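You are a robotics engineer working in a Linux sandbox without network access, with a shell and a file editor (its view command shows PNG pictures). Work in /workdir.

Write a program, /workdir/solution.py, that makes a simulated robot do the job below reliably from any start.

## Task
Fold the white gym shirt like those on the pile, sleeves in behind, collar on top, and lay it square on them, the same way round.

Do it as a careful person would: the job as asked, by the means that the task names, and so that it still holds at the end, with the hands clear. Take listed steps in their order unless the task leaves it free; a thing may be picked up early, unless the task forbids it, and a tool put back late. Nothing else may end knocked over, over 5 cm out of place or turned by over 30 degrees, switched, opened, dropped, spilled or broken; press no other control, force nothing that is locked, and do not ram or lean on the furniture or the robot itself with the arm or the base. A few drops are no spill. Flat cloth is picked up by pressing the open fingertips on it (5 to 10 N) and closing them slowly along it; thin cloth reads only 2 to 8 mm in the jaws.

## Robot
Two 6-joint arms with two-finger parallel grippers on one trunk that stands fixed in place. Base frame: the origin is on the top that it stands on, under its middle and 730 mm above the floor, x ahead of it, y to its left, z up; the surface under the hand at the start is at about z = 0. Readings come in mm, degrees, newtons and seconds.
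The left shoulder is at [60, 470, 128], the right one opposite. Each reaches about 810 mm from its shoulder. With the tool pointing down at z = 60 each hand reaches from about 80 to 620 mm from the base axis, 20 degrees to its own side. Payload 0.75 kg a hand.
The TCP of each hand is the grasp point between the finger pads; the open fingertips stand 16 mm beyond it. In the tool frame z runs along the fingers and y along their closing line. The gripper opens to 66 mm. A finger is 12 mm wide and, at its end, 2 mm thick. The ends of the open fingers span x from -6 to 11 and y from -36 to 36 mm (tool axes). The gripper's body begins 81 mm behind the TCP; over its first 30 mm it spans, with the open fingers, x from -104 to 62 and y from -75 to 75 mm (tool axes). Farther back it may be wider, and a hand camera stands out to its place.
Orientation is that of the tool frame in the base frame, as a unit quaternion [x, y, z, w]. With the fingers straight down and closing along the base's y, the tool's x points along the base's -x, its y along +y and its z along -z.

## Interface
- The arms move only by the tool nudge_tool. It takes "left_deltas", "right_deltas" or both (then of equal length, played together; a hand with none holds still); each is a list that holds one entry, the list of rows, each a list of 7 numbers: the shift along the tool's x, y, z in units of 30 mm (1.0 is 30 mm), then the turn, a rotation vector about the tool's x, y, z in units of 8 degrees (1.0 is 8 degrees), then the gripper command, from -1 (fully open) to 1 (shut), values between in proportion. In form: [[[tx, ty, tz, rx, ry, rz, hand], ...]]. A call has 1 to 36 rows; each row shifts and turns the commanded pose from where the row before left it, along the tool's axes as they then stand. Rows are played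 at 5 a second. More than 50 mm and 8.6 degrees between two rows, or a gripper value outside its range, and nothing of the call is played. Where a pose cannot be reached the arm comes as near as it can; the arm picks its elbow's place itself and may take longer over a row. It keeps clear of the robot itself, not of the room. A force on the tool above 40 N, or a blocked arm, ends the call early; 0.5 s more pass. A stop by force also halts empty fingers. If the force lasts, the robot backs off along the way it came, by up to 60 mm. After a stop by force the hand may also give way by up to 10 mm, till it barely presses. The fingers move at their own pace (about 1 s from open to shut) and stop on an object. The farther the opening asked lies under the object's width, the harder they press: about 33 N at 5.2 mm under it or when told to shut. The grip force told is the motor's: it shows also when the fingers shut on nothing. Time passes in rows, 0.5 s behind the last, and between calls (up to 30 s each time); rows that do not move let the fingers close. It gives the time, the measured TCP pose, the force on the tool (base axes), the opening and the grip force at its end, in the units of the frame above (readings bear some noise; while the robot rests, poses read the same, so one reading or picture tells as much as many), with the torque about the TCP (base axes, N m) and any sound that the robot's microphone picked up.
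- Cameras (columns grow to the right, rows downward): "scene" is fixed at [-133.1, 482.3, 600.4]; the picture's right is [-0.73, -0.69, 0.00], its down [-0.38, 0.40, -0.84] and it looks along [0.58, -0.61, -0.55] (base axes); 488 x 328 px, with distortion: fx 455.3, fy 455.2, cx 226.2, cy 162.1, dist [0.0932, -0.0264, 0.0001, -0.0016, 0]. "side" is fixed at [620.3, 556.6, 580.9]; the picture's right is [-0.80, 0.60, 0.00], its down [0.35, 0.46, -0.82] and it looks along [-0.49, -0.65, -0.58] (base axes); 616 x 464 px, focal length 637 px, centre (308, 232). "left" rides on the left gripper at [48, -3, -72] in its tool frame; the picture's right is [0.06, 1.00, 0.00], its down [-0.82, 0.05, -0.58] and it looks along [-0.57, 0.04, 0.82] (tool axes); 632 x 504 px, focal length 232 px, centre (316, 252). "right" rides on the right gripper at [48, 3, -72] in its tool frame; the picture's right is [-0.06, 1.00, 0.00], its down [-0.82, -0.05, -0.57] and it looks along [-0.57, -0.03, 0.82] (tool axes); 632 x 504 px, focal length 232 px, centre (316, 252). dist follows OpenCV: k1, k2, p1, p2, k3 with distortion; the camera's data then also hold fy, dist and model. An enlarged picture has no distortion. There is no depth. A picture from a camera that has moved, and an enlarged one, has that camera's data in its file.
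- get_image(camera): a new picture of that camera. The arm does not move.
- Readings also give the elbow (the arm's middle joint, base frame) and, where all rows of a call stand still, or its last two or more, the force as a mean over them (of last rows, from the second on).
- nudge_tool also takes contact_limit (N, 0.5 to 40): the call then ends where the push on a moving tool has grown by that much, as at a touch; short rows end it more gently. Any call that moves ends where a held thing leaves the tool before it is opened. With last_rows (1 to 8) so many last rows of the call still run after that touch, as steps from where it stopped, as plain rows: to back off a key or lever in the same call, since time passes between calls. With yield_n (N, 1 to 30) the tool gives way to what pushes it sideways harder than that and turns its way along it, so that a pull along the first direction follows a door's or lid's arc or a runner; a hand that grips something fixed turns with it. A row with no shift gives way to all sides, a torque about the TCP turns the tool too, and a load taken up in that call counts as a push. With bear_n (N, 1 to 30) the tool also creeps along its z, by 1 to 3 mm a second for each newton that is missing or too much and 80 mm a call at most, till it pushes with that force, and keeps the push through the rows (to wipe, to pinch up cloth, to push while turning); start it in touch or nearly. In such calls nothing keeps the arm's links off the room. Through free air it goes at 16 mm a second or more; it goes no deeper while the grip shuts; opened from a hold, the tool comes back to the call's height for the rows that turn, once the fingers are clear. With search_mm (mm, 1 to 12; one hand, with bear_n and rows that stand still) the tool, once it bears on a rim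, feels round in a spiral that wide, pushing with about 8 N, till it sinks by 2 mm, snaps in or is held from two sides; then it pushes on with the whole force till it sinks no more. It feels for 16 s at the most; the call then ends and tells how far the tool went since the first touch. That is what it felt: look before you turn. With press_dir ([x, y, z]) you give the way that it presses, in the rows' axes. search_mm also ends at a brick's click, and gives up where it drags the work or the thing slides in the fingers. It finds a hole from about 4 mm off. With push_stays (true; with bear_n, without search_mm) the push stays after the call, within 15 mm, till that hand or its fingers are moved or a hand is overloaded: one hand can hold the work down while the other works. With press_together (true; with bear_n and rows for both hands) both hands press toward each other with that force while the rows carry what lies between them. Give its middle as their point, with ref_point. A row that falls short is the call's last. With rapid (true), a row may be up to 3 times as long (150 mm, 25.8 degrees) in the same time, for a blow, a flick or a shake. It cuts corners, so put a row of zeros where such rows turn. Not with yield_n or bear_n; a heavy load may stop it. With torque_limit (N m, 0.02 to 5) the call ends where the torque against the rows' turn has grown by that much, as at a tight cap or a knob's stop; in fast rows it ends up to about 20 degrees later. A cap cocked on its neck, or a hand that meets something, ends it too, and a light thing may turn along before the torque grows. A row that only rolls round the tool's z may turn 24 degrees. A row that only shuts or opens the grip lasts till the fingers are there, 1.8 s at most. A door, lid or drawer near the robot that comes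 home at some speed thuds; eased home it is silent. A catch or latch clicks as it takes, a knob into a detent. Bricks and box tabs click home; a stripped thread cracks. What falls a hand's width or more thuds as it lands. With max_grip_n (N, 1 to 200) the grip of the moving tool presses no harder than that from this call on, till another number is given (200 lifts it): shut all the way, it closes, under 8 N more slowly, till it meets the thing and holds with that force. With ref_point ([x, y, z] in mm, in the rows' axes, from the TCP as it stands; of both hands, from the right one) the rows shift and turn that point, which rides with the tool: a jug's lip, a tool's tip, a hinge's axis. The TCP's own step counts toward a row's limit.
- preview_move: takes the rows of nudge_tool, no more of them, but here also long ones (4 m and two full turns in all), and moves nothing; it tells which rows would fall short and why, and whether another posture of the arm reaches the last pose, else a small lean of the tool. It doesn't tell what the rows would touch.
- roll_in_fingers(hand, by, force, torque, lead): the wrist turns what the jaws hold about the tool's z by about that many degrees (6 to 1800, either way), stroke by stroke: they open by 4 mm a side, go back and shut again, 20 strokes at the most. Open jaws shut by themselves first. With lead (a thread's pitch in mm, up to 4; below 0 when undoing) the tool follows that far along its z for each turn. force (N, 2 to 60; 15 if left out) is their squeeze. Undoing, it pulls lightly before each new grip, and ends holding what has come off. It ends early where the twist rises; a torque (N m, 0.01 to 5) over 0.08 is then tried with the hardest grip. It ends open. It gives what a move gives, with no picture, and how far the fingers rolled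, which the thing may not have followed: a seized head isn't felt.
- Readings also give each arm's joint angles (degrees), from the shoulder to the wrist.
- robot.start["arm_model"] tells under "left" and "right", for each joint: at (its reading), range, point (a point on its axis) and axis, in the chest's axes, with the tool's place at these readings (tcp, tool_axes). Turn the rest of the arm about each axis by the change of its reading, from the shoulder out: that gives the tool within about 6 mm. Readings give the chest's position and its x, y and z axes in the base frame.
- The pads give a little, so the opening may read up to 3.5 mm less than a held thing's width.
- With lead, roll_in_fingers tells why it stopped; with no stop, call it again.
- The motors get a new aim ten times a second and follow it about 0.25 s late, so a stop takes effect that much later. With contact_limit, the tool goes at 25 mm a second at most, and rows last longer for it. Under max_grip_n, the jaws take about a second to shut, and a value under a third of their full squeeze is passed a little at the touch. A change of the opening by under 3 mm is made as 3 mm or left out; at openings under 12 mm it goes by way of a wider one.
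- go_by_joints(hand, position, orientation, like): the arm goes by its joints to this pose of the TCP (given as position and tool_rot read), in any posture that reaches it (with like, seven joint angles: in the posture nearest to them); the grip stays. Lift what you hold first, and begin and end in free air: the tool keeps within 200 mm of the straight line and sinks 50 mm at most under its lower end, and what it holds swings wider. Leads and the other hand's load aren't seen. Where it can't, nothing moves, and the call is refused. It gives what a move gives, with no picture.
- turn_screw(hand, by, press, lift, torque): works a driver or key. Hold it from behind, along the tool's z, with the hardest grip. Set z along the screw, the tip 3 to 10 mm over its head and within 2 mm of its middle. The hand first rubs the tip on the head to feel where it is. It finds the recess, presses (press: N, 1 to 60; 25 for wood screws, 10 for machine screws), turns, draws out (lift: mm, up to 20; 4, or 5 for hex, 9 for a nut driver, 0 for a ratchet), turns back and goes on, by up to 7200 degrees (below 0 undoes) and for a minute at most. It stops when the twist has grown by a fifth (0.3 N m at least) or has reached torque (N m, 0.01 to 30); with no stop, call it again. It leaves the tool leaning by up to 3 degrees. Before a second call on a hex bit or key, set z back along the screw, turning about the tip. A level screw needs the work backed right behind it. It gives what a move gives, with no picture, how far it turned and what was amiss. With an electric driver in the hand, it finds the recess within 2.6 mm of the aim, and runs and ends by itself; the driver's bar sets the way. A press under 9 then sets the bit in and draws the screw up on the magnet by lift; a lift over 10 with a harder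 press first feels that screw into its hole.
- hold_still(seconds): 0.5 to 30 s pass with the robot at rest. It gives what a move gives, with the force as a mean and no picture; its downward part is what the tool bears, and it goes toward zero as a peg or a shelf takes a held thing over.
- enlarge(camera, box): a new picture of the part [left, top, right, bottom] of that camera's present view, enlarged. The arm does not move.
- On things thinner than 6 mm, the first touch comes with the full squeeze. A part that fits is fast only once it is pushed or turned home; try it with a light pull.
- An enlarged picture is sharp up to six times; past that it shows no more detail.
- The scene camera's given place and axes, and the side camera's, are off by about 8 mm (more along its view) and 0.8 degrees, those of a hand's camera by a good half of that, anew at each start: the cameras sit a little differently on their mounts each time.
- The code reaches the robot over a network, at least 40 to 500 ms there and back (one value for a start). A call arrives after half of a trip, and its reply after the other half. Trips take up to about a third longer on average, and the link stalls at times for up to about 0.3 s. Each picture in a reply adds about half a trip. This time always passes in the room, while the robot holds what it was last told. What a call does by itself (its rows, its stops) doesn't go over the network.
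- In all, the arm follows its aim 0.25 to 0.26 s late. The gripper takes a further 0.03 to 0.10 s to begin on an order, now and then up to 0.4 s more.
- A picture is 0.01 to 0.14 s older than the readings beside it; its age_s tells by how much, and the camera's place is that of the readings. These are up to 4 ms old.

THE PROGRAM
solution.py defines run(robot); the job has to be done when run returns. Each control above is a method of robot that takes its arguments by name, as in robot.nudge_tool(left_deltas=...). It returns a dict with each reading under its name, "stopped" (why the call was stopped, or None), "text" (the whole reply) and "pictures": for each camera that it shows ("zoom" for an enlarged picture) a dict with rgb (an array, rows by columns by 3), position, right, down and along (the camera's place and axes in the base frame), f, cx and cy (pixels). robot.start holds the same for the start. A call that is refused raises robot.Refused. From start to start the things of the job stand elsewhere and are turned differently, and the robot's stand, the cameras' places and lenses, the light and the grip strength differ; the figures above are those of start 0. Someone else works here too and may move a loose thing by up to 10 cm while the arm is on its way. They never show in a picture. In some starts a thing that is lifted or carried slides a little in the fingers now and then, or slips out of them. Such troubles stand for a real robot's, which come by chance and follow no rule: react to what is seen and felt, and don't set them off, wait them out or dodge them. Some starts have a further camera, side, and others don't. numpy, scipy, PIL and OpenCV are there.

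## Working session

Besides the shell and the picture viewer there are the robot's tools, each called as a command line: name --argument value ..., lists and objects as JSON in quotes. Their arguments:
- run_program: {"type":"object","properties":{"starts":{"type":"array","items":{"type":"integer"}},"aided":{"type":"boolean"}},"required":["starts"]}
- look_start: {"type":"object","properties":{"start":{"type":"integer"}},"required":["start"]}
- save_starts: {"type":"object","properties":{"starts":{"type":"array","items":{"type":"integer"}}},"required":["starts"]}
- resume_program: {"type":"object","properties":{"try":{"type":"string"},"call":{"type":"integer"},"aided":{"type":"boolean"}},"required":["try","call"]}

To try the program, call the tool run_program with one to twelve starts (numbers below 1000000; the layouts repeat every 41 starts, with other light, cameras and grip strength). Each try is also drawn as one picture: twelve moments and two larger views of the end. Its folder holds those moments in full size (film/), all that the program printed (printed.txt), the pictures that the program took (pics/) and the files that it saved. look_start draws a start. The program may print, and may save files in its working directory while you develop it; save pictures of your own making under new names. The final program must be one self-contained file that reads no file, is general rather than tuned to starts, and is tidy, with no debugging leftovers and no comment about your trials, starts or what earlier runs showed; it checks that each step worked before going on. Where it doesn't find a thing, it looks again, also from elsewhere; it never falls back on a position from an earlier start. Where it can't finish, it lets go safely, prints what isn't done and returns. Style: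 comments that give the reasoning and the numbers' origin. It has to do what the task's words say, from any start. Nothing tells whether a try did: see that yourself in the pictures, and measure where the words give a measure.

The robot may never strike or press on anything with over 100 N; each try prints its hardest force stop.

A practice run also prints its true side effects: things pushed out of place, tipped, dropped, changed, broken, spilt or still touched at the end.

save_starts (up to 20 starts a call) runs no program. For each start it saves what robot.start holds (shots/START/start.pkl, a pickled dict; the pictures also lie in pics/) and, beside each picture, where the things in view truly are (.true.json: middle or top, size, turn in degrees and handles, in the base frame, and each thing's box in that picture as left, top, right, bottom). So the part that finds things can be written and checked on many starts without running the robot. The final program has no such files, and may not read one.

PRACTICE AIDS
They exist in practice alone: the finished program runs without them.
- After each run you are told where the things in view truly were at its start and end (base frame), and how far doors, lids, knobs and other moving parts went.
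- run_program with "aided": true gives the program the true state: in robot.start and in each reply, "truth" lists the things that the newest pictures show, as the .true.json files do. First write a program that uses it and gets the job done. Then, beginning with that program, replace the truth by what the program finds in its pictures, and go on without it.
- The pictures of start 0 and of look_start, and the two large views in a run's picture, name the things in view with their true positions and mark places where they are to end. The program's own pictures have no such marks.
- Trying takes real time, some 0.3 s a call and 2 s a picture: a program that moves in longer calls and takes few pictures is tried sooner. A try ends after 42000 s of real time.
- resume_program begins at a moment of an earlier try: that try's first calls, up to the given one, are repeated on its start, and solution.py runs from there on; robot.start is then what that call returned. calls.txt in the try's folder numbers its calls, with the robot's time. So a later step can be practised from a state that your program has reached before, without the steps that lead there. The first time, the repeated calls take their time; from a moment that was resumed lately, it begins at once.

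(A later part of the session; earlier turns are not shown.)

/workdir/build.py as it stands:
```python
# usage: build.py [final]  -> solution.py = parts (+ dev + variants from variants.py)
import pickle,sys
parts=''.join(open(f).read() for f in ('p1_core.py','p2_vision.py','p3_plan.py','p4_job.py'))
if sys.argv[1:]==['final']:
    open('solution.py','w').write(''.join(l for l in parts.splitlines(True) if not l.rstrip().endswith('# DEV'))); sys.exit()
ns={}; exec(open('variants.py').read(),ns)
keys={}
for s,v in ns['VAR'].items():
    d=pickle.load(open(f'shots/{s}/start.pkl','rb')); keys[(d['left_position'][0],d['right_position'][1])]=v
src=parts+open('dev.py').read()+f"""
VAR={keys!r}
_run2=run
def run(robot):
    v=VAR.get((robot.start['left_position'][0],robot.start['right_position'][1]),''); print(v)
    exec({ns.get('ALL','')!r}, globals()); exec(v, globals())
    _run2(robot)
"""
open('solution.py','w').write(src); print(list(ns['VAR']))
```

View /workdir/v/show.png

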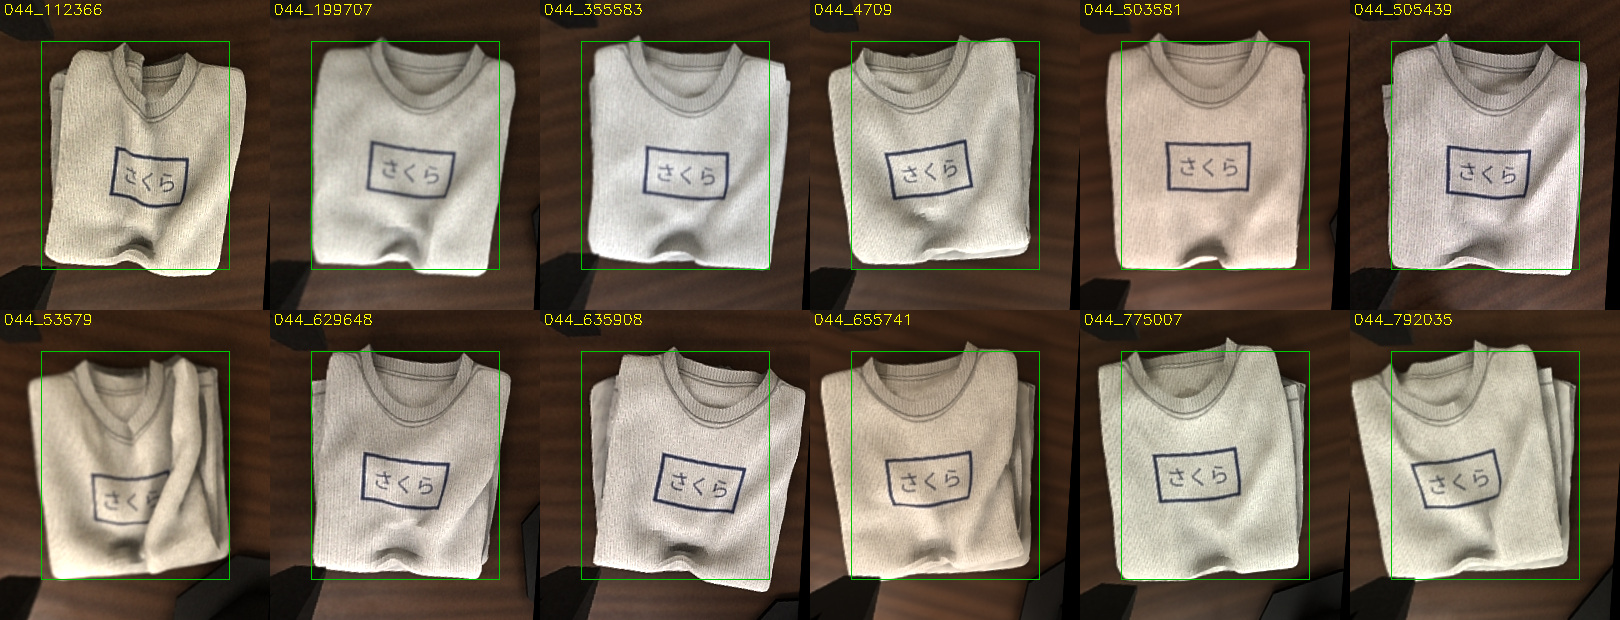

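```bash
cd /workdir && wc -l p1_core.py p2_vision.py p3_plan.py p4_job.py dev.py build.py && cat p4_job.py
```

```text
  310 p1_core.py
  343 p2_vision.py
  191 p3_plan.py
  653 p4_job.py
   74 dev.py
   18 build.py
 1589 total


# ---------------------------------------------------------------- the job

# Fingertips, yaw and lean for the first pictures: they cover the table from several sides, and
# move every joint enough to tell its error.
SURVEY = [{"left": ((230, 260, 330), -30, 12), "right": ((250, -320, 330), 0, 0)},
          {"left": ((380, 330, 280), -90, 10), "right": ((330, -230, 320), -80, 0)},
          {"left": ((320, 300, 320), 50, 5), "right": ((300, -350, 300), 60, 8)},
          {"left": ((400, 330, 250), -20, 10), "right": ((230, -130, 330), 30, 15)},
          {"left": ((190, 350, 220), -60, 0), "right": ((380, -60, 200), 90, 12)},
          {"left": ((330, 170, 170), -10, 5), "right": ((260, -140, 190), 30, 10)}]
REST = {"left": ((300, 330, 220), -30, 10), "right": ((300, -330, 260), 30, 5)}

HOVER = 10.0        # pressing begins this far over the cloth, which covers the arm's errors
PRESS_ROWS = 5      # at 16 mm/s the hand closes that gap within these rows
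PINCH_N = 7.0       # the middle of the 5 to 10 N at which cloth is picked up
HELD = 0.7          # cloth reads 2 mm or more in the jaws, less under a pull; empty jaws read 0
# Per attempt at a pinch: how much further out the outer finger starts, and the least that the jaws
# must then read. A mere edge, under 2 mm, may pull out, so it only does as the last resort.
ATTEMPTS = ((0.0, 2.0), (6.0, 2.0), (12.0, 1.5))

# A side is turned over in a full arc, the fingers rolling with it so that the pinched bit lies flat.
SIDE_ARC = Arc(jaws=42.0, dip=4.0, skew=20.0, rise=0.9, rows=12, roll=35.0, low=14.0, spread=0.0, sweep=0.0)
# The upper half goes over in a flatter arc, which keeps the sleeves from falling out. The hands
# part to hold the collar taut, and swing toward the side whose sleeve lies on top.
COLLAR_ARC = Arc(jaws=40.0, dip=3.0, skew=11.0, rise=0.58, rows=14, roll=0.0, low=24.0, spread=22.0, sweep=5.0)
COLLAR_BITE = 28.0

GAP = 30.0          # between the pile and the folded shirt before it is drawn on: room for a finger
BITE = 24.0         # the inner finger stands this far inside the fold, so that both halves are caught
# The pinched end goes over the pile this high, for its corners hang up to 65 mm, and cloth that is
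# bent sharply round the pile's rim drags the pile along.
PULL_Z = 108.0
LEG = 30.0          # after each such way the pile is checked
BACK = 14.0
TWIST = 0.0
STEER = 0.0
SQUARE = 25.0       # how near to the pile's edges the shirt has to lie


def open_hand(tip, yaw, lean):
    return np.array(tip, float), tool(yaw, lean), OPEN


class Job:
    """What is known of the shirt and the pile, and the steps of the work."""

    def __init__(self, robot):
        self.robot, self.rig = robot, Rig(robot)
        self.arms = self.rig.arms
        self.table = self.views = None
        self.pose = self.half = None            # of the shirt: where it lies, and half its open outline
        self.sides, self.end = [None, None], (0.0, 0.0)     # its folds, as folded_outline takes them
        self.package = None                     # its length and width once it is folded in half
        self.pile = self.size = None            # pose, length and width of the pile's top shirt
        self.pile_seen = None                   # the last view of its bare top, and its pose then
        self.drawn = 0.0                        # how far the pile has been drawn toward the robot
        self.looked_twice = False

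    @property
    def radius(self):
        """Of the shirt's edges: half its thickness, which grows with each fold."""
        return 12.0 if self.package is not None else CLOTH_Z + 2.5 * sum(side is not None for side in self.sides)

    def persist(self, step, *args):
        """Does a step, beginning it again where the shirt was moved meanwhile or slipped from a hand."""
        for attempts_left in range(4, -1, -1):
            try:
                return step(*args)
            except Again as again:
                print('AGAIN', again)  # DEV
                if not attempts_left:
                    raise Trouble(again) from None

    # ------------------------------------------------------------ looking

    def snap(self, hands):
        return [View(self.robot.get_image(camera=h)["pictures"][h], self.arms[h]) for h in hands]

    def survey(self):
        """Finds the table, the shirt and the pile; failing that, it looks again from other sides."""
        for swing in (0, 20, -20):
            views = []
            for stop in SURVEY:
                self.rig.travel({h: open_hand(tip, yaw + swing, lean) for h, (tip, yaw, lean) in stop.items()})
                views += self.snap(HANDS)
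            shirt = survey_shirt(views)
            if shirt is not None:
                self.pose, self.half = shirt
                self.table = Table(views, [arm.shoulder for arm in self.arms.values()])
                pile = find_pile(views, self.half, self.arms["right"].shoulder[:2], 600,
                                 without=self.covered() | ~self.table.top)
                if pile is not None:
                    self.size = pile[1]
                    self.set_pile(pile[0])
                    print('survey', self.pose, self.pile, self.size, 'far', self.table.far)  # DEV
                    return
            for arm in self.arms.values():
                arm.errors = np.zeros(12)
        raise Trouble("the open shirt and the pile are not both seen")

    def outline(self):
        if self.package is not None:
            return pile_outline(self.half, *self.package)
        return folded_outline(self.half, self.sides, self.end)

    def covered(self):
        """The cells of the plan that the shirt takes up."""
        return ndimage.binary_dilation(plan_mask(place(self.pose, self.outline())), iterations=2)

    def middle(self):
        outline = self.outline()
        return place(self.pose, (outline.min(0) + outline.max(0)) / 2)

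    def measure(self, loose):
        """Fits the shirt's pose and folds to the views; the folds named in loose may be well off.

        Returns whether edges bear out more than half of the outline in view."""
        def give(fold):
            return [20.0 if fold in loose else 3.0] * 2

        if self.package is not None:
            values, borne = fit_outline(self.views, lambda p: place(p, pile_outline(self.half, *p[3:])),
                                        np.r_[self.pose, self.package], np.r_[30.0, 30, 10, give("half")],
                                        self.radius, (25, 16, 10, 8, 7), self.radius)
            print('measure', self.pose, self.package, '->', values, 'borne %.2f' % borne)  # DEV
            if borne > 0.5:
                self.pose, self.package = values[:3], values[3:]
            return borne > 0.5

        def unpack(p):
            return [None if side is None else p[5 + 2 * k:][:2] for k, side in enumerate(self.sides)], p[3:5]

        guess = np.concatenate([self.pose, self.end] + [(0, 0) if side is None else side for side in self.sides])
        values, borne = fit_outline(self.views, lambda p: place(p, folded_outline(self.half, *unpack(p))), guess,
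                                    np.r_[30.0, 30, 10, give("hem"), give(0), give(1)],
                                    self.radius, (25, 16, 10, 7, 6), self.radius)
        print('measure', guess, '->', values, 'borne %.2f' % borne)  # DEV
        if borne > 0.5:
            self.pose, (self.sides, self.end) = values[:3], unpack(values)
        return borne > 0.5

    def look(self, first=None, loose=(), hands=HANDS, yaw=None):
        """Finds the shirt anew: where it should be, else round about, else from other sides."""
        self.views = []
        for swing in (0, 25, -25):
            self.rig.travel({h: view_step(self.arms[h], self.middle(), swing * (1 if h == "right" else -1), yaw)
                             for h in hands}, first=first)
            first = None
            self.views += self.snap(hands)
            if self.measure(loose):
                return
            expected = self.pose
            self.pose, _ = search(self.views, self.outline(), self.radius, self.pose[2] + np.arange(-40, 41, 5),
                                  self.middle(), MOVED, self.table.height > 0)
            if self.measure(loose):
                return
            self.pose = expected
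        raise Trouble("the shirt does not lie as it should")

    def offsets(self, points, radius):
        """How far points of the shirt lie from where they are taken to be, each seen by the hand over it.

        More than the 20 mm that the arms' errors explain means that the shirt has been moved: it is
        then found anew. If that does not settle it, the view from afar is trusted."""
        shifts = {}
        for hand, point in points.items():
            spot = place(self.pose, point)
            pose, borne = fit_outline(self.snap([hand]), lambda p: place(p, self.outline()), self.pose,
                                      np.array([10.0, 10, 1]), self.radius, (12, 8, 5, 4), self.radius, (spot, radius))
            print('   hover', hand, place(pose, point) - spot, '%.2f' % borne)  # DEV
            if borne > 0.5 and np.linalg.norm(place(pose, point) - spot) < 20:
                shifts[hand] = place(pose, point) - spot
        self.looked_twice = len(shifts) < len(points) and not self.looked_twice
        if self.looked_twice:
            self.look(hands=list(points))
            raise Again("the shirt does not stay where it is seen")
        return {hand: shifts.get(hand, np.zeros(2)) for hand in points}

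    def over_pile(self):
        """From here the right hand's camera looks straight down on the pile."""
        steps = [open_hand(at_height(self.pile[:2] + 10 * heading(yaw), 290), yaw, -5)
                 for yaw in self.pile[2] + np.array([90, -90])]
        return min(steps, key=lambda step: strain(self.arms["right"], self.table, [step]))

    def look_at_pile(self):
        """Finds the pile anew, for it may have been moved meanwhile."""
        views = []
        for step in [self.over_pile()] + [view_step(self.arms["right"], self.pile[:2], swing) for swing in (25, -25)]:
            self.rig.travel({"right": step})
            views += self.snap(["right"])
            found = find_pile(views, self.half, self.pile[:2], MOVED, self.size, self.covered())
            if found is not None:
                pose = found[0]
                # One picture tells the collar's end less surely than the survey did.
                pose[2] = self.pile[2] + wrap(2 * (pose[2] - self.pile[2])) / 2
                print('pile', self.pile, '->', pose)  # DEV
                self.set_pile(pose)
                self.pile_seen = (views[0], pose)
                return
        raise Trouble("the pile is no longer seen")

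    def set_pile(self, pose):
        self.pile = pose
        self.table.set_pile(place(pose, pile_outline(self.half, *self.size)))

    def overhang(self, view, side, z, most, percentile=50):
        """How far white on the level z reaches past a side of the pile, or None where no edge is seen.

        The sides count from the collar's end round to the left."""
        frame = (*self.pile[:2], self.pile[2] + 90 * side)
        points = unplace(frame, view.edge_points(z)[0])
        out = unplace(frame, view.edge_points(z, rays=view.rays + view.outward)[0]) - points
        past = points[:, 0] - self.size[side % 2] / 2
        facing = ((out[:, 0] > abs(out[:, 1])) & (past > -60) & (past < most)
                  & (abs(points[:, 1]) < self.size[1 - side % 2] / 2 - 10))
        if percentile > 50: print('overhang', side, facing.sum(), np.percentile(past[facing], (10, 50, 90)) if facing.any() else '')  # DEV
        return float(np.percentile(past[facing], percentile)) if facing.sum() > 10 else None

    # ------------------------------------------------------------ handling

    def press(self, steps, force):
        """Sets the fingertips down on the steps, from a little above, till they bear with this force."""
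        self.rig.play({h: line(self.rig.step(h), backed(step, HOVER), 3) for h, step in steps.items()})
        for _ in range(4):
            self.rig.play({h: [self.rig.step(h)] * PRESS_ROWS for h in steps}, bear_n=force)
            if all(self.arms[h].pose[0][2] < step[0][2] + 5 for h, step in steps.items()):
                return

    def stroke(self, tracks, force):
        """Presses the fingertips on the first step of each track and draws them along it; returns the way up."""
        self.press({h: track[0] for h, track in tracks.items()}, force)
        self.rig.play({h: [(at_height(tip, self.arms[h].pose[0][2]), axes, opening) for tip, axes, opening in track[1:]]
                       for h, track in tracks.items()}, bear_n=force)
        return {h: line(self.rig.step(h), backed(self.rig.step(h), 70), 2) for h in tracks}

    def drag(self, path, contacts, opening, force, yaw=None):
        """Slides the shirt along a path under fingertips that press on it, then looks at it.

        Two hands part by 14 mm on the way, so that the cloth between them stays taut."""
        middle = np.mean(list(contacts.values()), axis=0)
        tracks = {h: drag_track(self.arms[h], path, spot, 7 * (spot - middle) / (np.linalg.norm(spot - middle) + 1e-6),
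                                self.radius, opening) for h, spot in contacts.items()}
        self.rig.travel({h: backed(track[0], ABOVE) for h, track in tracks.items()})
        self.offsets(contacts, 180)
        up = self.stroke(tracks, force)
        self.pose = path[-1]
        self.look(up, hands=list(contacts), yaw=yaw)

    def slide(self, turn, needs, best, aside):
        """Takes the shirt, flat on the table, to where the next fold is in reach.

        The hands press near the points in best, at most aside from the shirt's middle line."""
        for _ in range(2):
            outline = self.outline()
            goal = plan_spot(self.table, outline, self.pose, turn, needs)
            if goal is None:
                return
            path = plan_path(self.table, outline, self.pose, goal)
            spots = np.array([spot for spot in product(np.arange(35, 450, 10.0), np.arange(-aside, aside + 1, 10.0))
                              if cv2.pointPolygonTest(outline.astype(np.float32), spot, True) > 28])
            contacts = {h: plan_contact(self.arms[h], path, best[h], spots) for h in HANDS}
            print('slide', self.pose, '->', goal, contacts, len(path))  # DEV
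            self.drag(path, contacts, 20.0, 5.0)

    def nip(self, steps, outward, least):
        """Presses the open fingers on the steps and shuts them; returns the hands that caught too little.

        The inner finger stands still while the outer one sweeps the edge up to it, for a finger
        that moved on the cloth would pull the whole shirt along."""
< truncated lines 280-402 >
...         print('stray', hand, len(found) * CELL ** 2)  # DEV
            if len(found) * CELL ** 2 > 400:
                corners[hand] = found[np.argmax(found @ way)]
        return corners

    def tuck_in(self, k):
        """Checks that all of a side has gone over, and folds in what has not."""
        corners = self.strays(k)
        if corners:
            spots = {h: place(self.pose, grip) for h, grip in self.side_grips(k, corners).items()}
            self.rig.travel({h: view_step(self.arms[h], spot, height=170.0) for h, spot in spots.items()})
            self.views += self.snap(spots)
            corners = self.strays(k)
        if corners:
            print('tuck', corners)  # DEV
            self.turn_in(k, self.side_grips(k, corners), (0, 0))
            raise Again("a part of the side stays outside its crease")
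        if self.sides[k] is None:
            self.sides[k] = self.crease(k)
            self.look(loose=[k])

    def shoulder_grips(self):
        """Points behind each shoulder's seam, 16 mm inside the crease, where body and sleeve are caught together."""
        grips = {}
        for hand, k, sign in (("right", 0, 1), ("left", 1, -1)):
            v = self.sides[k][1] - 16
            seam = np.interp(v, self.half[[NECK, SHOULDER], 1], self.half[[NECK, SHOULDER], 0])
            grips[hand] = np.array([seam - COLLAR_BITE, sign * v])
        return grips

    def fold_collar(self):
        """Folds the upper half over the lower, which turns the chest up and the collar away from the robot."""
        top = self.half[COLLAR_TIP, 0]
        # The hands aim this far past the hem: the lower half is drawn along as the upper lands, and
        # the collar is to end a little beyond the hem so that it hides it.
        beyond_hem = 52.0
        needs = []
        for hand, grip in self.shoulder_grips().items():
            shoulder = self.arms[hand].shoulder
            needs += [((top - grip[0] - beyond_hem, grip[1]), shoulder, 240, 620), (grip, shoulder, 240, 490),
                      ((top, grip[1]), np.zeros(2), 160, np.inf)]
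        self.slide(180, needs, {"left": (top - 45, 0), "right": (60, 0)}, 0)
        grips, tip = self.shoulder_grips(), np.mean(self.end) - beyond_hem
        # The middle between the shoulders is brought over the middle of the hem.
        at_hem, at_shoulders = (self.sides[0] - self.sides[1]) / 2
        landings = {h: (tip + top - u, v + at_hem - at_shoulders) for h, (u, v) in grips.items()}
        up = self.fold(grips, landings, 0, COLLAR_ARC)
        middle = (tip + 15 + self.size[0] / 2, at_hem)
        self.pose = np.array([*place(self.pose, middle), wrap(self.pose[2] + 180)])
        self.package = self.size + (5, 10)
        self.look(up, ["half"])

    def smooth(self):
        """Strokes the chest outward from both sides of the collar, and checks the folded shirt's size."""
        tracks = {h: [(at_height(place(self.pose, (50, sign * v)), self.radius), tool(self.pose[2] - sign * 90, 32), 45.0)
                      for v in range(52, 85, 8)] for h, sign in (("left", 1), ("right", -1))}
        self.rig.travel({h: backed(track[0], 45) for h, track in tracks.items()}, height=50)
        self.look(self.stroke(tracks, 3.0), ["half"])
        # The pile's size is that of its outline, some 8 mm less than the shirts' own.
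        if np.abs(self.package - self.size - 8).max() > 1.5 * SQUARE:
            raise Trouble("it has come out at {:.0f} x {:.0f} mm".format(*self.package))

    # ------------------------------------------------------------ laying on the pile

    def beyond_pile(self):
        """The pose, in line with the pile, from which the folded shirt is drawn onto it."""
        return np.array([*place(self.pile, ((self.size[0] + self.package[0]) / 2 + GAP, 0)), self.pile[2]])

    def shove(self, start, end):
        """Pushes the pile along its length with the open fingertips, which slide on the table.

        start and end give the u of the edge they meet. Returns False if there is no room for that."""
        arm, way = self.arms["right"], np.sign(end - start)
        for lean, flip in product((20, 10), (1, -1)):
            axes = tool(self.pile[2] + 90 - 90 * way * flip, lean * flip)
            # The fingers come down well clear of the edge, and touch it with their sides, 6 mm from their middle.
            marks = np.linspace(start - way * 34, end - way * 6, int(abs(end - start) / 12) + 4)
            track = [(at_height(place(self.pile, (u, 0)), 0), axes, OPEN) for u in marks]
            above = (track[0][0] + 45 * UP, axes, OPEN)
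            route = self.rig.route("right", self.rig.step("right"), above, 130)
            if strain(arm, self.table, track) < 2 and self.rig.allows("right", route[1:] + [track[0], track[-1]]):
                print('shove', start, end, lean, flip)  # DEV
                self.rig.travel({"right": above}, height=130)
                self.stroke({"right": track}, 2.0)
                away = (at_height(place(self.pile, (end - way * 20, 0)), 70), axes, OPEN)
                self.rig.play({"right": line(self.rig.step("right"), away, 3)})
                return True
        print('no shove')  # DEV
        return False

    def make_room(self):
        """Draws the pile nearer if the shirt would not fit between it and the wall."""
        lack = (place(self.beyond_pile(), self.outline())[:, 0].max() - self.table.far) / heading(self.pile[2])[0]
        print('lack', lack)  # DEV
        before = self.pile
        if lack > 3 and self.shove(self.size[0] / 2 + 10, self.size[0] / 2 - lack + 3):
            self.look_at_pile()
            self.drawn -= unplace(before, self.pile[:2])[0]

    def line_up(self):
        """Slides the folded shirt to the collar's end of the pile, in line with it."""
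        for _ in range(4):
            self.look_at_pile()
            self.make_room()
            goal = self.beyond_pile()
            off, skew = goal[:2] - self.pose[:2], wrap(goal[2] - self.pose[2])
            print('beside', unplace((0, 0, goal[2]), -off), -skew)  # DEV
            along, aside = unplace((0, 0, goal[2]), off)
            # Drawn by one end, the shirt trails into line, which takes up what is left within these limits.
            if -25 < along < 10 and abs(aside) < 14 and abs(skew) < 6:
                return
            # The fingertips creep on the cloth, so they go a little further than the shirt is to.
            goal += (*off * 0.04, np.clip(skew, -3, 3))
            path = plan_path(self.table, self.outline(), self.pose, goal)
            spot = plan_contact(self.arms["right"], path, (-10, 0), np.c_[np.arange(-60, 0, 10.0), np.zeros(6)])
            self.drag(path, {"right": spot}, 58.0, 4.0, self.pile[2])

    def take_end(self, on_pile):
        """Pinches the middle of the folded end with the right hand, the only one that reaches the pile."""
        self.pinch({"right": np.array([BITE - self.package[0] / 2, 3.0])}, {"right": tool(self.pose[2] + 90)},
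                   self.pose[2] + 180, BITE + 12, (0, 0) if on_pile else (1, 0), PILE_TOP if on_pile else 0.0)

    def follow_pile(self, shift):
        """Notes that the pile has come this far toward the robot, if that is more than a view's own error."""
        if shift > 6:
            self.drawn += shift
            self.set_pile(np.array([*place(self.pile, (-shift, 0)), self.pile[2]]))
        return shift > 6

    def trail(self, view, u):
        """How far to the left the collar of the trailing shirt is set to land, with the hand at u."""
        guess = np.array([*place(self.pile, (u + self.package[0] / 2 - 45, 0)), self.pile[2]])
        collar = (self.package[0] / 2 - 20, 0)
        pose, borne = fit_outline([view], lambda p: place(p, self.outline()), guess, np.array([30.0, 30, 10]),
                                  6.0, (25, 16, 10, 6, 5), 6.0, (place(guess, collar), 110))
        print('   trail %.0f %.0f %.1f' % (unplace(self.pile, place(pose, collar))[1], wrap(pose[2] - self.pile[2]), borne))  # DEV
        return unplace(self.pile, place(pose, collar))[1] + wrap(pose[2] - self.pile[2]) + 6 if borne > 0.6 else 0.0

    def draw_on(self):
        """Draws the pinched end over the pile to its near end, so that the shirt trails flat behind it."""
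        arm = self.arms["right"]
        (start, aside), skew = unplace(self.pile, arm.pose[0][:2]), wrap(self.pose[2] - self.pile[2])
        # The hand ends 17 mm nearer than where its bite belongs, for the pinch holds cloth back.
        end = BITE - 17 - self.package[0] / 2

        def over(u, z, tilt):
            """The hand comes into line with the pile by degrees; its fingers trail by tilt."""
            left = np.interp(start - u, (25, 145), (1, 0))
            turn = self.pile[2] + left * skew + TWIST * np.interp(start - u, (60, 90), (0, 1))
            v = 6 + left * (aside - 6) + STEER * np.interp(u, (end + 10, end + 70, start - 110, start - 60), (0.2, 1, 1, 0))
            return at_height(place(self.pile, (u, v)), z), tipped(tool(turn + 90), turn, tilt), 0.0

        def pull(u, z, tilt):
            """Goes at 28 mm a row at most, too slowly to billow the cloth; returns whether it is still held."""
            here, there = self.rig.step("right"), over(u, z, tilt)
            self.rig.play({"right": line(here, there, int(np.linalg.norm(there[0] - here[0]) / 28) + 1)})
            return arm.width >= HELD

        # The first lift has a call of its own, which takes up the slack left from pressing.
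        if not pull(start - 12, 85, 8):
            return
        height = PULL_Z
        for u in np.linspace(start, end + 45, int((start - end - 30) / LEG) + 1)[1:]:
            if not pull(u, height, 18):
                return
            view = self.snap(["right"])[0]
            if u > 40: self.trail(view, u)  # DEV
            shift = top_shift(*self.pile_seen, view, self.pile, u - 20)
            print('leg %.0f z %.0f given %.1f' % (u, arm.pose[0][2], shift))  # DEV
            if self.follow_pile(shift):
                height = min(height + 20, PULL_Z + 40)
        self.report('pull')  # DEV
        # Close to the arm's own foot the hand has to lean away from it, or else stop short.
        for tilt, short in [(0, 0)] + [(-12, short) for short in range(0, 41, 8)]:
            tried = over(end + short - 6, 58, tilt)
            if strain(arm, self.table, [tried]) < 2 and self.rig.allows("right", [tried, backed(tried, 45)]):
                break
        print('nearest', end, tilt, short)  # DEV
        # Going back a little on the way down lays the pinched bit flat and does not move the rest.
        if pull(end + short, PILE_TOP + 20, tilt):
            pull(end + short + BACK, PILE_TOP + self.radius, tilt)

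    def shortfall(self):
        """Looks from above how far the shirt's collar still hangs over the pile's end."""
        short = 0.0
        self.views = self.snap(["right"])
        # The shirt was let go at the pile's near end, so white well beyond that is the pile itself.
        beyond_end = self.overhang(self.views[0], 2, PILE_RIM, 150) or 0.0
        if beyond_end > 20:
            self.follow_pile(beyond_end)
        for _ in range(2):      # the farther the edge hangs over, the lower it lies
            z = np.interp(short, (10, 70), (PILE_TOP + self.radius, self.radius))
            short = self.overhang(self.views[0], 0, z, self.package[0] + GAP, 90) or 0.0
        return short

    def lay(self):
        """Lays the folded shirt on the pile; where it slips or falls short, it is taken up again."""
        self.rig.travel({"left": open_hand(*REST["left"]), "right": self.over_pile()})
        self.line_up()
        self.report('beside')  # DEV
        for attempt in range(3):
            self.take_end(on_pile=attempt > 0)
            self.draw_on()
            up = self.release(["right"], 30.0)
            if unplace(self.pile, self.arms["right"].pose[0][:2])[0] > self.size[0] / 2 - 10:
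                self.look(up, hands=["right"], yaw=self.pile[2])
                raise Again("the shirt slips from the fingers")
            self.rig.travel({"right": self.over_pile()}, 140, up)
            short = self.shortfall()
            print('short', short)  # DEV
            self.report('laid')  # DEV
            if short < SQUARE - 5:
                return
            # Hanging down the pile's side takes up to 14 mm of the shirt's length.
            middle = short + (self.size[0] - self.package[0]) / 2 + np.interp(short, (10, 70), (0, 14))
            self.pose = np.array([*place(self.pile, (middle, 0)), self.pile[2]])

    def finish(self):
        """Pushes the pile back if it has come far out of place, and checks it all from above."""
        if self.drawn > 30 and self.shove(-self.size[0] / 2, self.drawn - self.size[0] / 2):
            self.rig.travel({"right": self.over_pile()}, height=140)
            self.views = self.snap(["right"])
            # The pile is taken to have gone as far as its near end is seen to have.
            back = -(self.overhang(self.views[0], 2, PILE_TOP, 70) or -self.drawn)
            self.set_pile(np.array([*place(self.pile, (back, 0)), self.pile[2]]))
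        seen = [self.overhang(self.views[0], side, PILE_TOP + self.radius, 150, 90) for side in range(4)]
        seen = [past for past in seen if past is not None]
        if len(seen) < 3:
            raise Trouble("its edges are not seen")
        if max(seen) > SQUARE:
            raise Trouble(f"it reaches {max(seen):.0f} mm past an edge of the pile")

    def let_go(self):
        """Sets down what the hands still hold, and takes them clear."""
        holding = [h for h, arm in self.arms.items() if arm.opening == 0]
        if holding:
            self.press({h: (at_height(self.rig.step(h)[0], self.table.height[cell_of(self.rig.step(h)[0])] + 20),
                            *self.rig.step(h)[1:]) for h in holding}, 2.0)
            self.rig.play(self.release(holding))
        self.rig.travel({h: open_hand(*REST[h]) for h in HANDS}, height=140)


def run(robot):
    job = Job(robot)
    robot.job = job  # DEV
    steps = [("finding the shirt and the pile", job.survey),
             ("folding the first side", job.fold_side, 1), ("folding the first side", job.tuck_in, 1),
             ("folding the second side", job.fold_side, 0), ("folding the second side", job.tuck_in, 0),
             ("finding the pile again", job.look_at_pile),
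             ("folding the shirt in half", job.fold_collar), ("smoothing the shirt", job.smooth),
             ("laying the shirt on the pile", job.lay), ("leaving it square on the pile", job.finish)]
    for name, *step in steps:
        try:
            job.persist(*step)
        except (Trouble, robot.Refused) as trouble:
            print(f"Not done: {name}, and what follows it: {trouble}")
            with suppress(Trouble, robot.Refused):
                job.let_go()
            return
    print("The shirt lies folded on the pile.")
```

```bash
cd /workdir && cat p1_core.py && cat variants.py && cat build.py
```

```text
"""Fold the gym shirt like those on the pile and lay it on them.

Lengths are in mm and angles in degrees, in the base frame. A garment's own
frame has u from the middle of the hem toward the collar and v to the left of it.
"""
from contextlib import suppress
from itertools import product
from typing import NamedTuple

import cv2
import numpy as np
from scipy import ndimage
from scipy.spatial.transform import Rotation

HANDS = ("left", "right")
UP = np.array([0.0, 0.0, 1.0])

# Figures from the robot's description.
TIP = 16.0                      # the fingertips stand this far beyond the TCP
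OPEN = 66.0                     # full opening of the jaws
ROW_MM, ROW_DEG = 30.0, 8.0     # units of a row
MAX_MM, MAX_DEG = 48.0, 8.3     # just under the 50 mm and 8.6 degrees allowed per row
MAX_ROWS = 36
# Points of the gripper's body in tool axes from the fingertips: the spans that are given for its
# first 30 mm (the jaws' rail along y, a bracket either way along x), the wrist behind it,
# and the rim of the camera, 15 mm from its lens.
BODY = np.array([(x, side * y, z) for x, y in ((-104, 35), (-45, 75), (45, 75), (62, 30))
                 for side in (-1, 0, 1) for z in (-97, -127)]
                + [(x, y, -216) for x in (-45, 45) for y in (-45, 45)]
                + [(62, y, -77) for y in (-18, 18)], float)

TRAVEL_Z = 110.0                # fingertips cross the table this high, over baskets and piles


class Trouble(Exception):
    """A step did not work and cannot be put right."""


    """A step did not work, but the shirt has been found anew and the step can be begun again."""


class Slipped(Again):
    """The fingers have missed or lost the cloth, and may have shifted its edge."""


# ---------------------------------------------------------------- geometry

def rot(axis, degrees):
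    """Rotation matrix about an axis."""
    return cv2.Rodrigues(np.asarray(axis, float) * np.radians(degrees))[0]


def rot_y(degrees):
    c, s = np.cos(np.radians(degrees)), np.sin(np.radians(degrees))
    return np.array([[c, 0, s], [0, 1, 0], [-s, 0, c]])


def rot_z(degrees):
    c, s = np.cos(np.radians(degrees)), np.sin(np.radians(degrees))
    return np.array([[c, -s, 0], [s, c, 0], [0, 0, 1]])


def turn_vector(matrix):
    """Rotation vector in degrees."""
    return Rotation.from_matrix(matrix).as_rotvec(degrees=True)


def heading(degrees):
    return np.array([np.cos(np.radians(degrees)), np.sin(np.radians(degrees))])


def bearing(vector):
    return float(np.degrees(np.arctan2(vector[1], vector[0])))


def wrap(degrees):
    return (degrees + 180.0) % 360.0 - 180.0


def at_height(xy, z):
    return np.array([xy[0], xy[1], z], float)


def tool(yaw, lean=0.0):
    """Tool axes with the hand camera looking toward yaw and the fingers leaning that way.

    The jaws close across yaw, so both fingertips stand at the same height."""
    return rot_z(yaw) @ rot_y(180.0 - lean)


def tipped(axes, toward, degrees):
    """Tool axes tipped so that fingers that pointed down point toward a bearing."""
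    return rot(at_height(heading(toward - 90.0), 0), degrees) @ axes


def place(pose, points):
    """Points (u, v) of a garment lying at pose (x, y, turn), in the base frame."""
    return np.asarray(points, float) @ rot_z(pose[2])[:2, :2].T + np.asarray(pose[:2])


def unplace(pose, points):
    """Points of the base frame in the frame of a garment."""
    return (np.asarray(points, float) - np.asarray(pose[:2])) @ rot_z(pose[2])[:2, :2]


def along_outline(polygon, step):
    """Evenly spread points on a closed polygon."""
    closed = np.vstack([polygon, polygon[:1]])
    run = np.r_[0, np.cumsum(np.linalg.norm(np.diff(closed, axis=0), axis=1))]
    s = np.arange(0, run[-1], step)
    return np.c_[np.interp(s, run, closed[:, 0]), np.interp(s, run, closed[:, 1])]


# ---------------------------------------------------------------- the arms

class Arm:
    """One arm: its kinematics, its readings and their errors.

    Angles are kept as (azimuth, upper arm from upright, elbow bend, forearm roll, wrist bend,
    tool roll). A pose is (fingertip middle, tool axes)."""

    def __init__(self, name, start):
        self.name = name
        model = start["arm_model"][name]
        points = np.array(model["point"], float)
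        self.shoulder = points[1] + np.array(start["chest position"])
        self.upper = np.linalg.norm(points[3] - points[1])
        self.fore = np.linalg.norm(points[5] - points[3])
        self.hand = np.linalg.norm(np.array(model["tcp"]) - points[5]) + TIP
        # The upper arm is cranked, so its line differs from the shoulder's reading by a fixed angle.
        line = points[3] - points[1]
        crank = np.degrees(np.arcsin(np.hypot(*line[:2]) / self.upper))
        crank = crank * np.sign(line[:2] @ (points[5] - points[1])[:2]) - model["at"][1]
        ranges = np.array(model["range"], float)[[0, 1, 3, 4, 5, 6]]
        self.ranges = ranges + np.array([0, crank, -crank, 0, 0, 0])[:, None]
        self.errors = np.zeros(12)      # six joint zeros, then shift and turn of the camera's mount
        self.read(start)
        picture = start["pictures"][name]
        tip, axes = self.reading
        self.mount = (axes.T @ (picture["position"] - tip),
                      axes.T @ np.c_[picture["right"], picture["down"], picture["along"]])
        self.opening = OPEN             # what the jaws were last told

    def read(self, reply):
        axes = Rotation.from_quat(reply[self.name + "_tool_rot"]).as_matrix()
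        self.reading = (np.array(reply[self.name + "_position"]) + TIP * axes[:, 2], axes)
        self.width = reply[self.name + "_grip_width"]

    def angles(self, tip, axes):
        wrist = tip - self.hand * axes[:, 2] - self.shoulder
        a, b = self.upper, self.fore
        d = min(np.linalg.norm(wrist), a + b - 1e-6)
        slope = np.degrees(np.arctan2(np.hypot(wrist[0], wrist[1]), wrist[2]))
        upper = slope - np.degrees(np.arccos(np.clip((a * a + d * d - b * b) / (2 * a * d), -1, 1)))
        fore = slope + np.degrees(np.arccos(np.clip((b * b + d * d - a * a) / (2 * b * d), -1, 1)))
        m = (rot_z(bearing(wrist)) @ rot_y(fore)).T @ axes
        return np.array([bearing(wrist), upper, fore - upper, bearing(m[:2, 2]),
                         np.degrees(np.arccos(np.clip(m[2, 2], -1, 1))), bearing((-m[2, 0], m[2, 1]))])

    def links(self, q):
        """Elbow, wrist and pose at these angles."""
        swing = rot_z(q[0])
        fore = swing @ rot_y(q[1] + q[2])
        axes = fore @ rot_z(q[3]) @ rot_y(q[4]) @ rot_z(q[5])
        elbow = self.shoulder + self.upper * (swing @ rot_y(q[1]))[:, 2]
        wrist = elbow + self.fore * fore[:, 2]
        return elbow, wrist, (wrist + self.hand * axes[:, 2], axes)

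    def shifted(self, pose, change):
        return self.links(self.angles(*pose) + change)[2]

    @property
    def pose(self):
        """Where the fingertips truly are."""
        return self.shifted(self.reading, self.errors[:6])

    def as_read(self, step):
        """What the readings will say when the hand truly stands at a step."""
        return (*self.shifted(step[:2], -self.errors[:6]), step[2])

    def camera(self, pose, errors=None):
        """Place and axes of the hand's camera when the tool truly has this pose."""
        errors = self.errors if errors is None else errors
        tip, axes = pose
        return (tip + axes @ (self.mount[0] + errors[6:9]),
                axes @ cv2.Rodrigues(np.radians(errors[9:]))[0] @ self.mount[1])

    def slack(self, tip, axes):
        """How far, in degrees, the nearest joint is from trouble; below 0 the pose is avoided.

        An elbow within 20 degrees of straight and a wrist within 15 are trouble too: there small
        steps of the tool need large steps of the joints."""
        q = self.angles(tip, axes) - self.errors[:6]
        stretch = np.linalg.norm(tip - self.hand * axes[:, 2] - self.shoulder) - self.upper - self.fore
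        return min((q - self.ranges[:, 0]).min() - 3, (self.ranges[:, 1] - q).min() - 3,
                   q[2] - 20 - max(stretch, 0), 150 - q[2], q[4] - 15)

    def spine(self, pose):
        """Points along the forearm and the hand, for keeping the two arms apart."""
        elbow, wrist, _ = self.links(self.angles(*pose[:2]))
        return np.vstack([np.linspace(elbow, wrist, 5), np.linspace(wrist, pose[0] - 100 * pose[1][:, 2], 3)])


def between(a, b, share):
    """The step (fingertips, axes, opening) that lies a share of the way from a to b."""
    turn = cv2.Rodrigues(np.radians(turn_vector(a[1].T @ b[1])) * share)[0]
    return a[0] + (b[0] - a[0]) * share, a[1] @ turn, a[2] + (b[2] - a[2]) * share


def effort(a, b):
    """How many of the longest plain rows lie between two steps."""
    return max(np.linalg.norm(b[0] - a[0]) / MAX_MM, np.linalg.norm(turn_vector(a[1].T @ b[1])) / MAX_DEG, 1e-3)


def line(a, b, rows):
    """Evenly spaced steps from a (left out) to b."""
    return [between(a, b, k / rows) for k in range(1, rows + 1)]


def rows_of(steps):
    """The rows that lead from each step to the next, as nudge_tool takes them."""
    return [[[*map(float, a[1].T @ (b[0] - TIP * b[1][:, 2] - a[0] + TIP * a[1][:, 2]) / ROW_MM),
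              *map(float, turn_vector(a[1].T @ b[1]) / ROW_DEG), float(np.clip(1 - 2 * b[2] / OPEN, -1, 1))]
             for a, b in zip(steps, steps[1:])]]


class Rig:
    """Moves the two arms along tracks of steps (fingertips, axes, opening), in true coordinates.

    Friction stops a hand several mm short of its command. Each call counts its rows from where the
    hand is read to be, so that lag cancels in a call that goes on the way the last one ended."""

    def __init__(self, robot):
        self.robot = robot
        self.arms = {name: Arm(name, robot.start) for name in HANDS}

    def step(self, hand):
        """The step at which a hand stands."""
        return (*self.arms[hand].pose, self.arms[hand].opening)

    def play(self, tracks, **options):
        """Plays the tracks together; returns whether they ran to their end."""
        count = max(map(len, tracks.values()))
        told = {h: [(*self.arms[h].reading, self.arms[h].opening)] for h in tracks}
        for k in range(count):
            goals = {h: self.arms[h].as_read(track[min(k, len(track) - 1)]) for h, track in tracks.items()}
            rows = int(np.ceil(max(effort(told[h][-1], goals[h]) for h in tracks)))
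            for h in tracks:
                told[h] += line(told[h][-1], goals[h], rows)
        count = max(map(len, told.values())) - 1
        return all(self._call({h: steps[k:k + MAX_ROWS + 1] for h, steps in told.items()}, options)
                   for k in range(0, count, MAX_ROWS))

    def _call(self, told, options):
        reply = self.robot.nudge_tool(**{h + "_deltas": rows_of(steps) for h, steps in told.items()}, **options)
        for h, arm in self.arms.items():
            arm.read(reply)
            if h in told:
                arm.opening = told[h][-1][2]
        return not reply["stopped"] and "out of reach" not in reply["text"]

    def allows(self, hand, steps):
        """Whether a hand can go through these steps without meeting the robot's own body."""
        arm = self.arms[hand]
        rows = rows_of([(*arm.reading, arm.opening)] + [arm.as_read(step) for step in steps])
        return "fall short" not in self.robot.preview_move(**{hand + "_deltas": rows})["text"]

    def route(self, hand, start, goal, height):
        """Corners of a way to goal: up, across by the joints (which is always in reach), down."""
        arm = self.arms[hand]

        def raised(step):
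            tip = at_height(step[0], max(step[0][2], height))
            while tip[2] > step[0][2] + 5 and arm.slack(tip, step[1]) < 0:
                tip[2] -= 5
            return tip, step[1], step[2]

        a, b = raised(start), raised(goal)
        qa, qb = arm.angles(*a[:2]), arm.angles(*b[:2])
        corners = [start, a]
        for share in np.linspace(0, 1, 13)[1:]:
            tip, axes = arm.links(qa + (qb - qa) * share)[2]
            floor = a[0][2] + (b[0][2] - a[0][2]) * share
            corners.append((at_height(tip, max(tip[2], min(floor, height))), axes, goal[2]))
        return corners + [goal]

    def travel(self, goals, height=TRAVEL_Z, first=None):
        """Takes the hands to their goals through free air, after the tracks in first.

        A move that is stopped is tried again from where it ended, higher up."""
        for raised in (0, 40, 80):
            if self.play(self._travel_tracks(goals, height + raised, None if raised else first)):
                return
        if any(np.linalg.norm(self.arms[h].pose[0] - goal[0]) > 40 for h, goal in goals.items()):
            raise Trouble("an arm does not get to where it is sent")

    def _travel_tracks(self, goals, height, first):
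        first = {h: (first or {}).get(h, [self.step(h)]) for h in goals}
        lead = max(map(len, first.values()))
        routes = {h: self.route(h, first[h][-1], goal, height) for h, goal in goals.items()}
        cost = {h: np.cumsum([0, *map(effort, r, r[1:])]) for h, r in routes.items()}
        rows = int(np.ceil(1.08 * max(c[-1] for c in cost.values()))) + 1
        tracks = {}
        for h, corners in routes.items():
            marks = np.interp(np.linspace(0, cost[h][-1], rows + 1)[1:], cost[h], np.arange(len(corners)))
            index = np.minimum(marks.astype(int), len(corners) - 2)
            tracks[h] = (first[h] + first[h][-1:] * (lead - len(first[h]))
                         + [between(corners[i], corners[i + 1], m - i) for i, m in zip(index, marks)])[lead == 1:]
        return tracks
S=[775007, 112366, 655741, 355583, 53579, 4709, 199707, 792035, 635908, 505439]
VAR={s:['TWIST=15.','TWIST=-15.','STEER=25.','STEER=-25.','pass'][i%5] for i,s in enumerate(S)}
# usage: build.py [final]  -> solution.py = parts (+ dev + variants from variants.py)
import pickle,sys
parts=''.join(open(f).read() for f in ('p1_core.py','p2_vision.py','p3_plan.py','p4_job.py'))
if sys.argv[1:]==['final']:
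    open('solution.py','w').write(''.join(l for l in parts.splitlines(True) if not l.rstrip().endswith('# DEV'))); sys.exit()
ns={}; exec(open('variants.py').read(),ns)
keys={}
for s,v in ns['VAR'].items():
    d=pickle.load(open(f'shots/{s}/start.pkl','rb')); keys[(d['left_position'][0],d['right_position'][1])]=v
src=parts+open('dev.py').read()+f"""
VAR={keys!r}
_run2=run
def run(robot):
    v=VAR.get((robot.start['left_position'][0],robot.start['right_position'][1]),''); print(v)
    exec({ns.get('ALL','')!r}, globals()); exec(v, globals())
    _run2(robot)
"""
open('solution.py','w').write(src); print(list(ns['VAR']))
```

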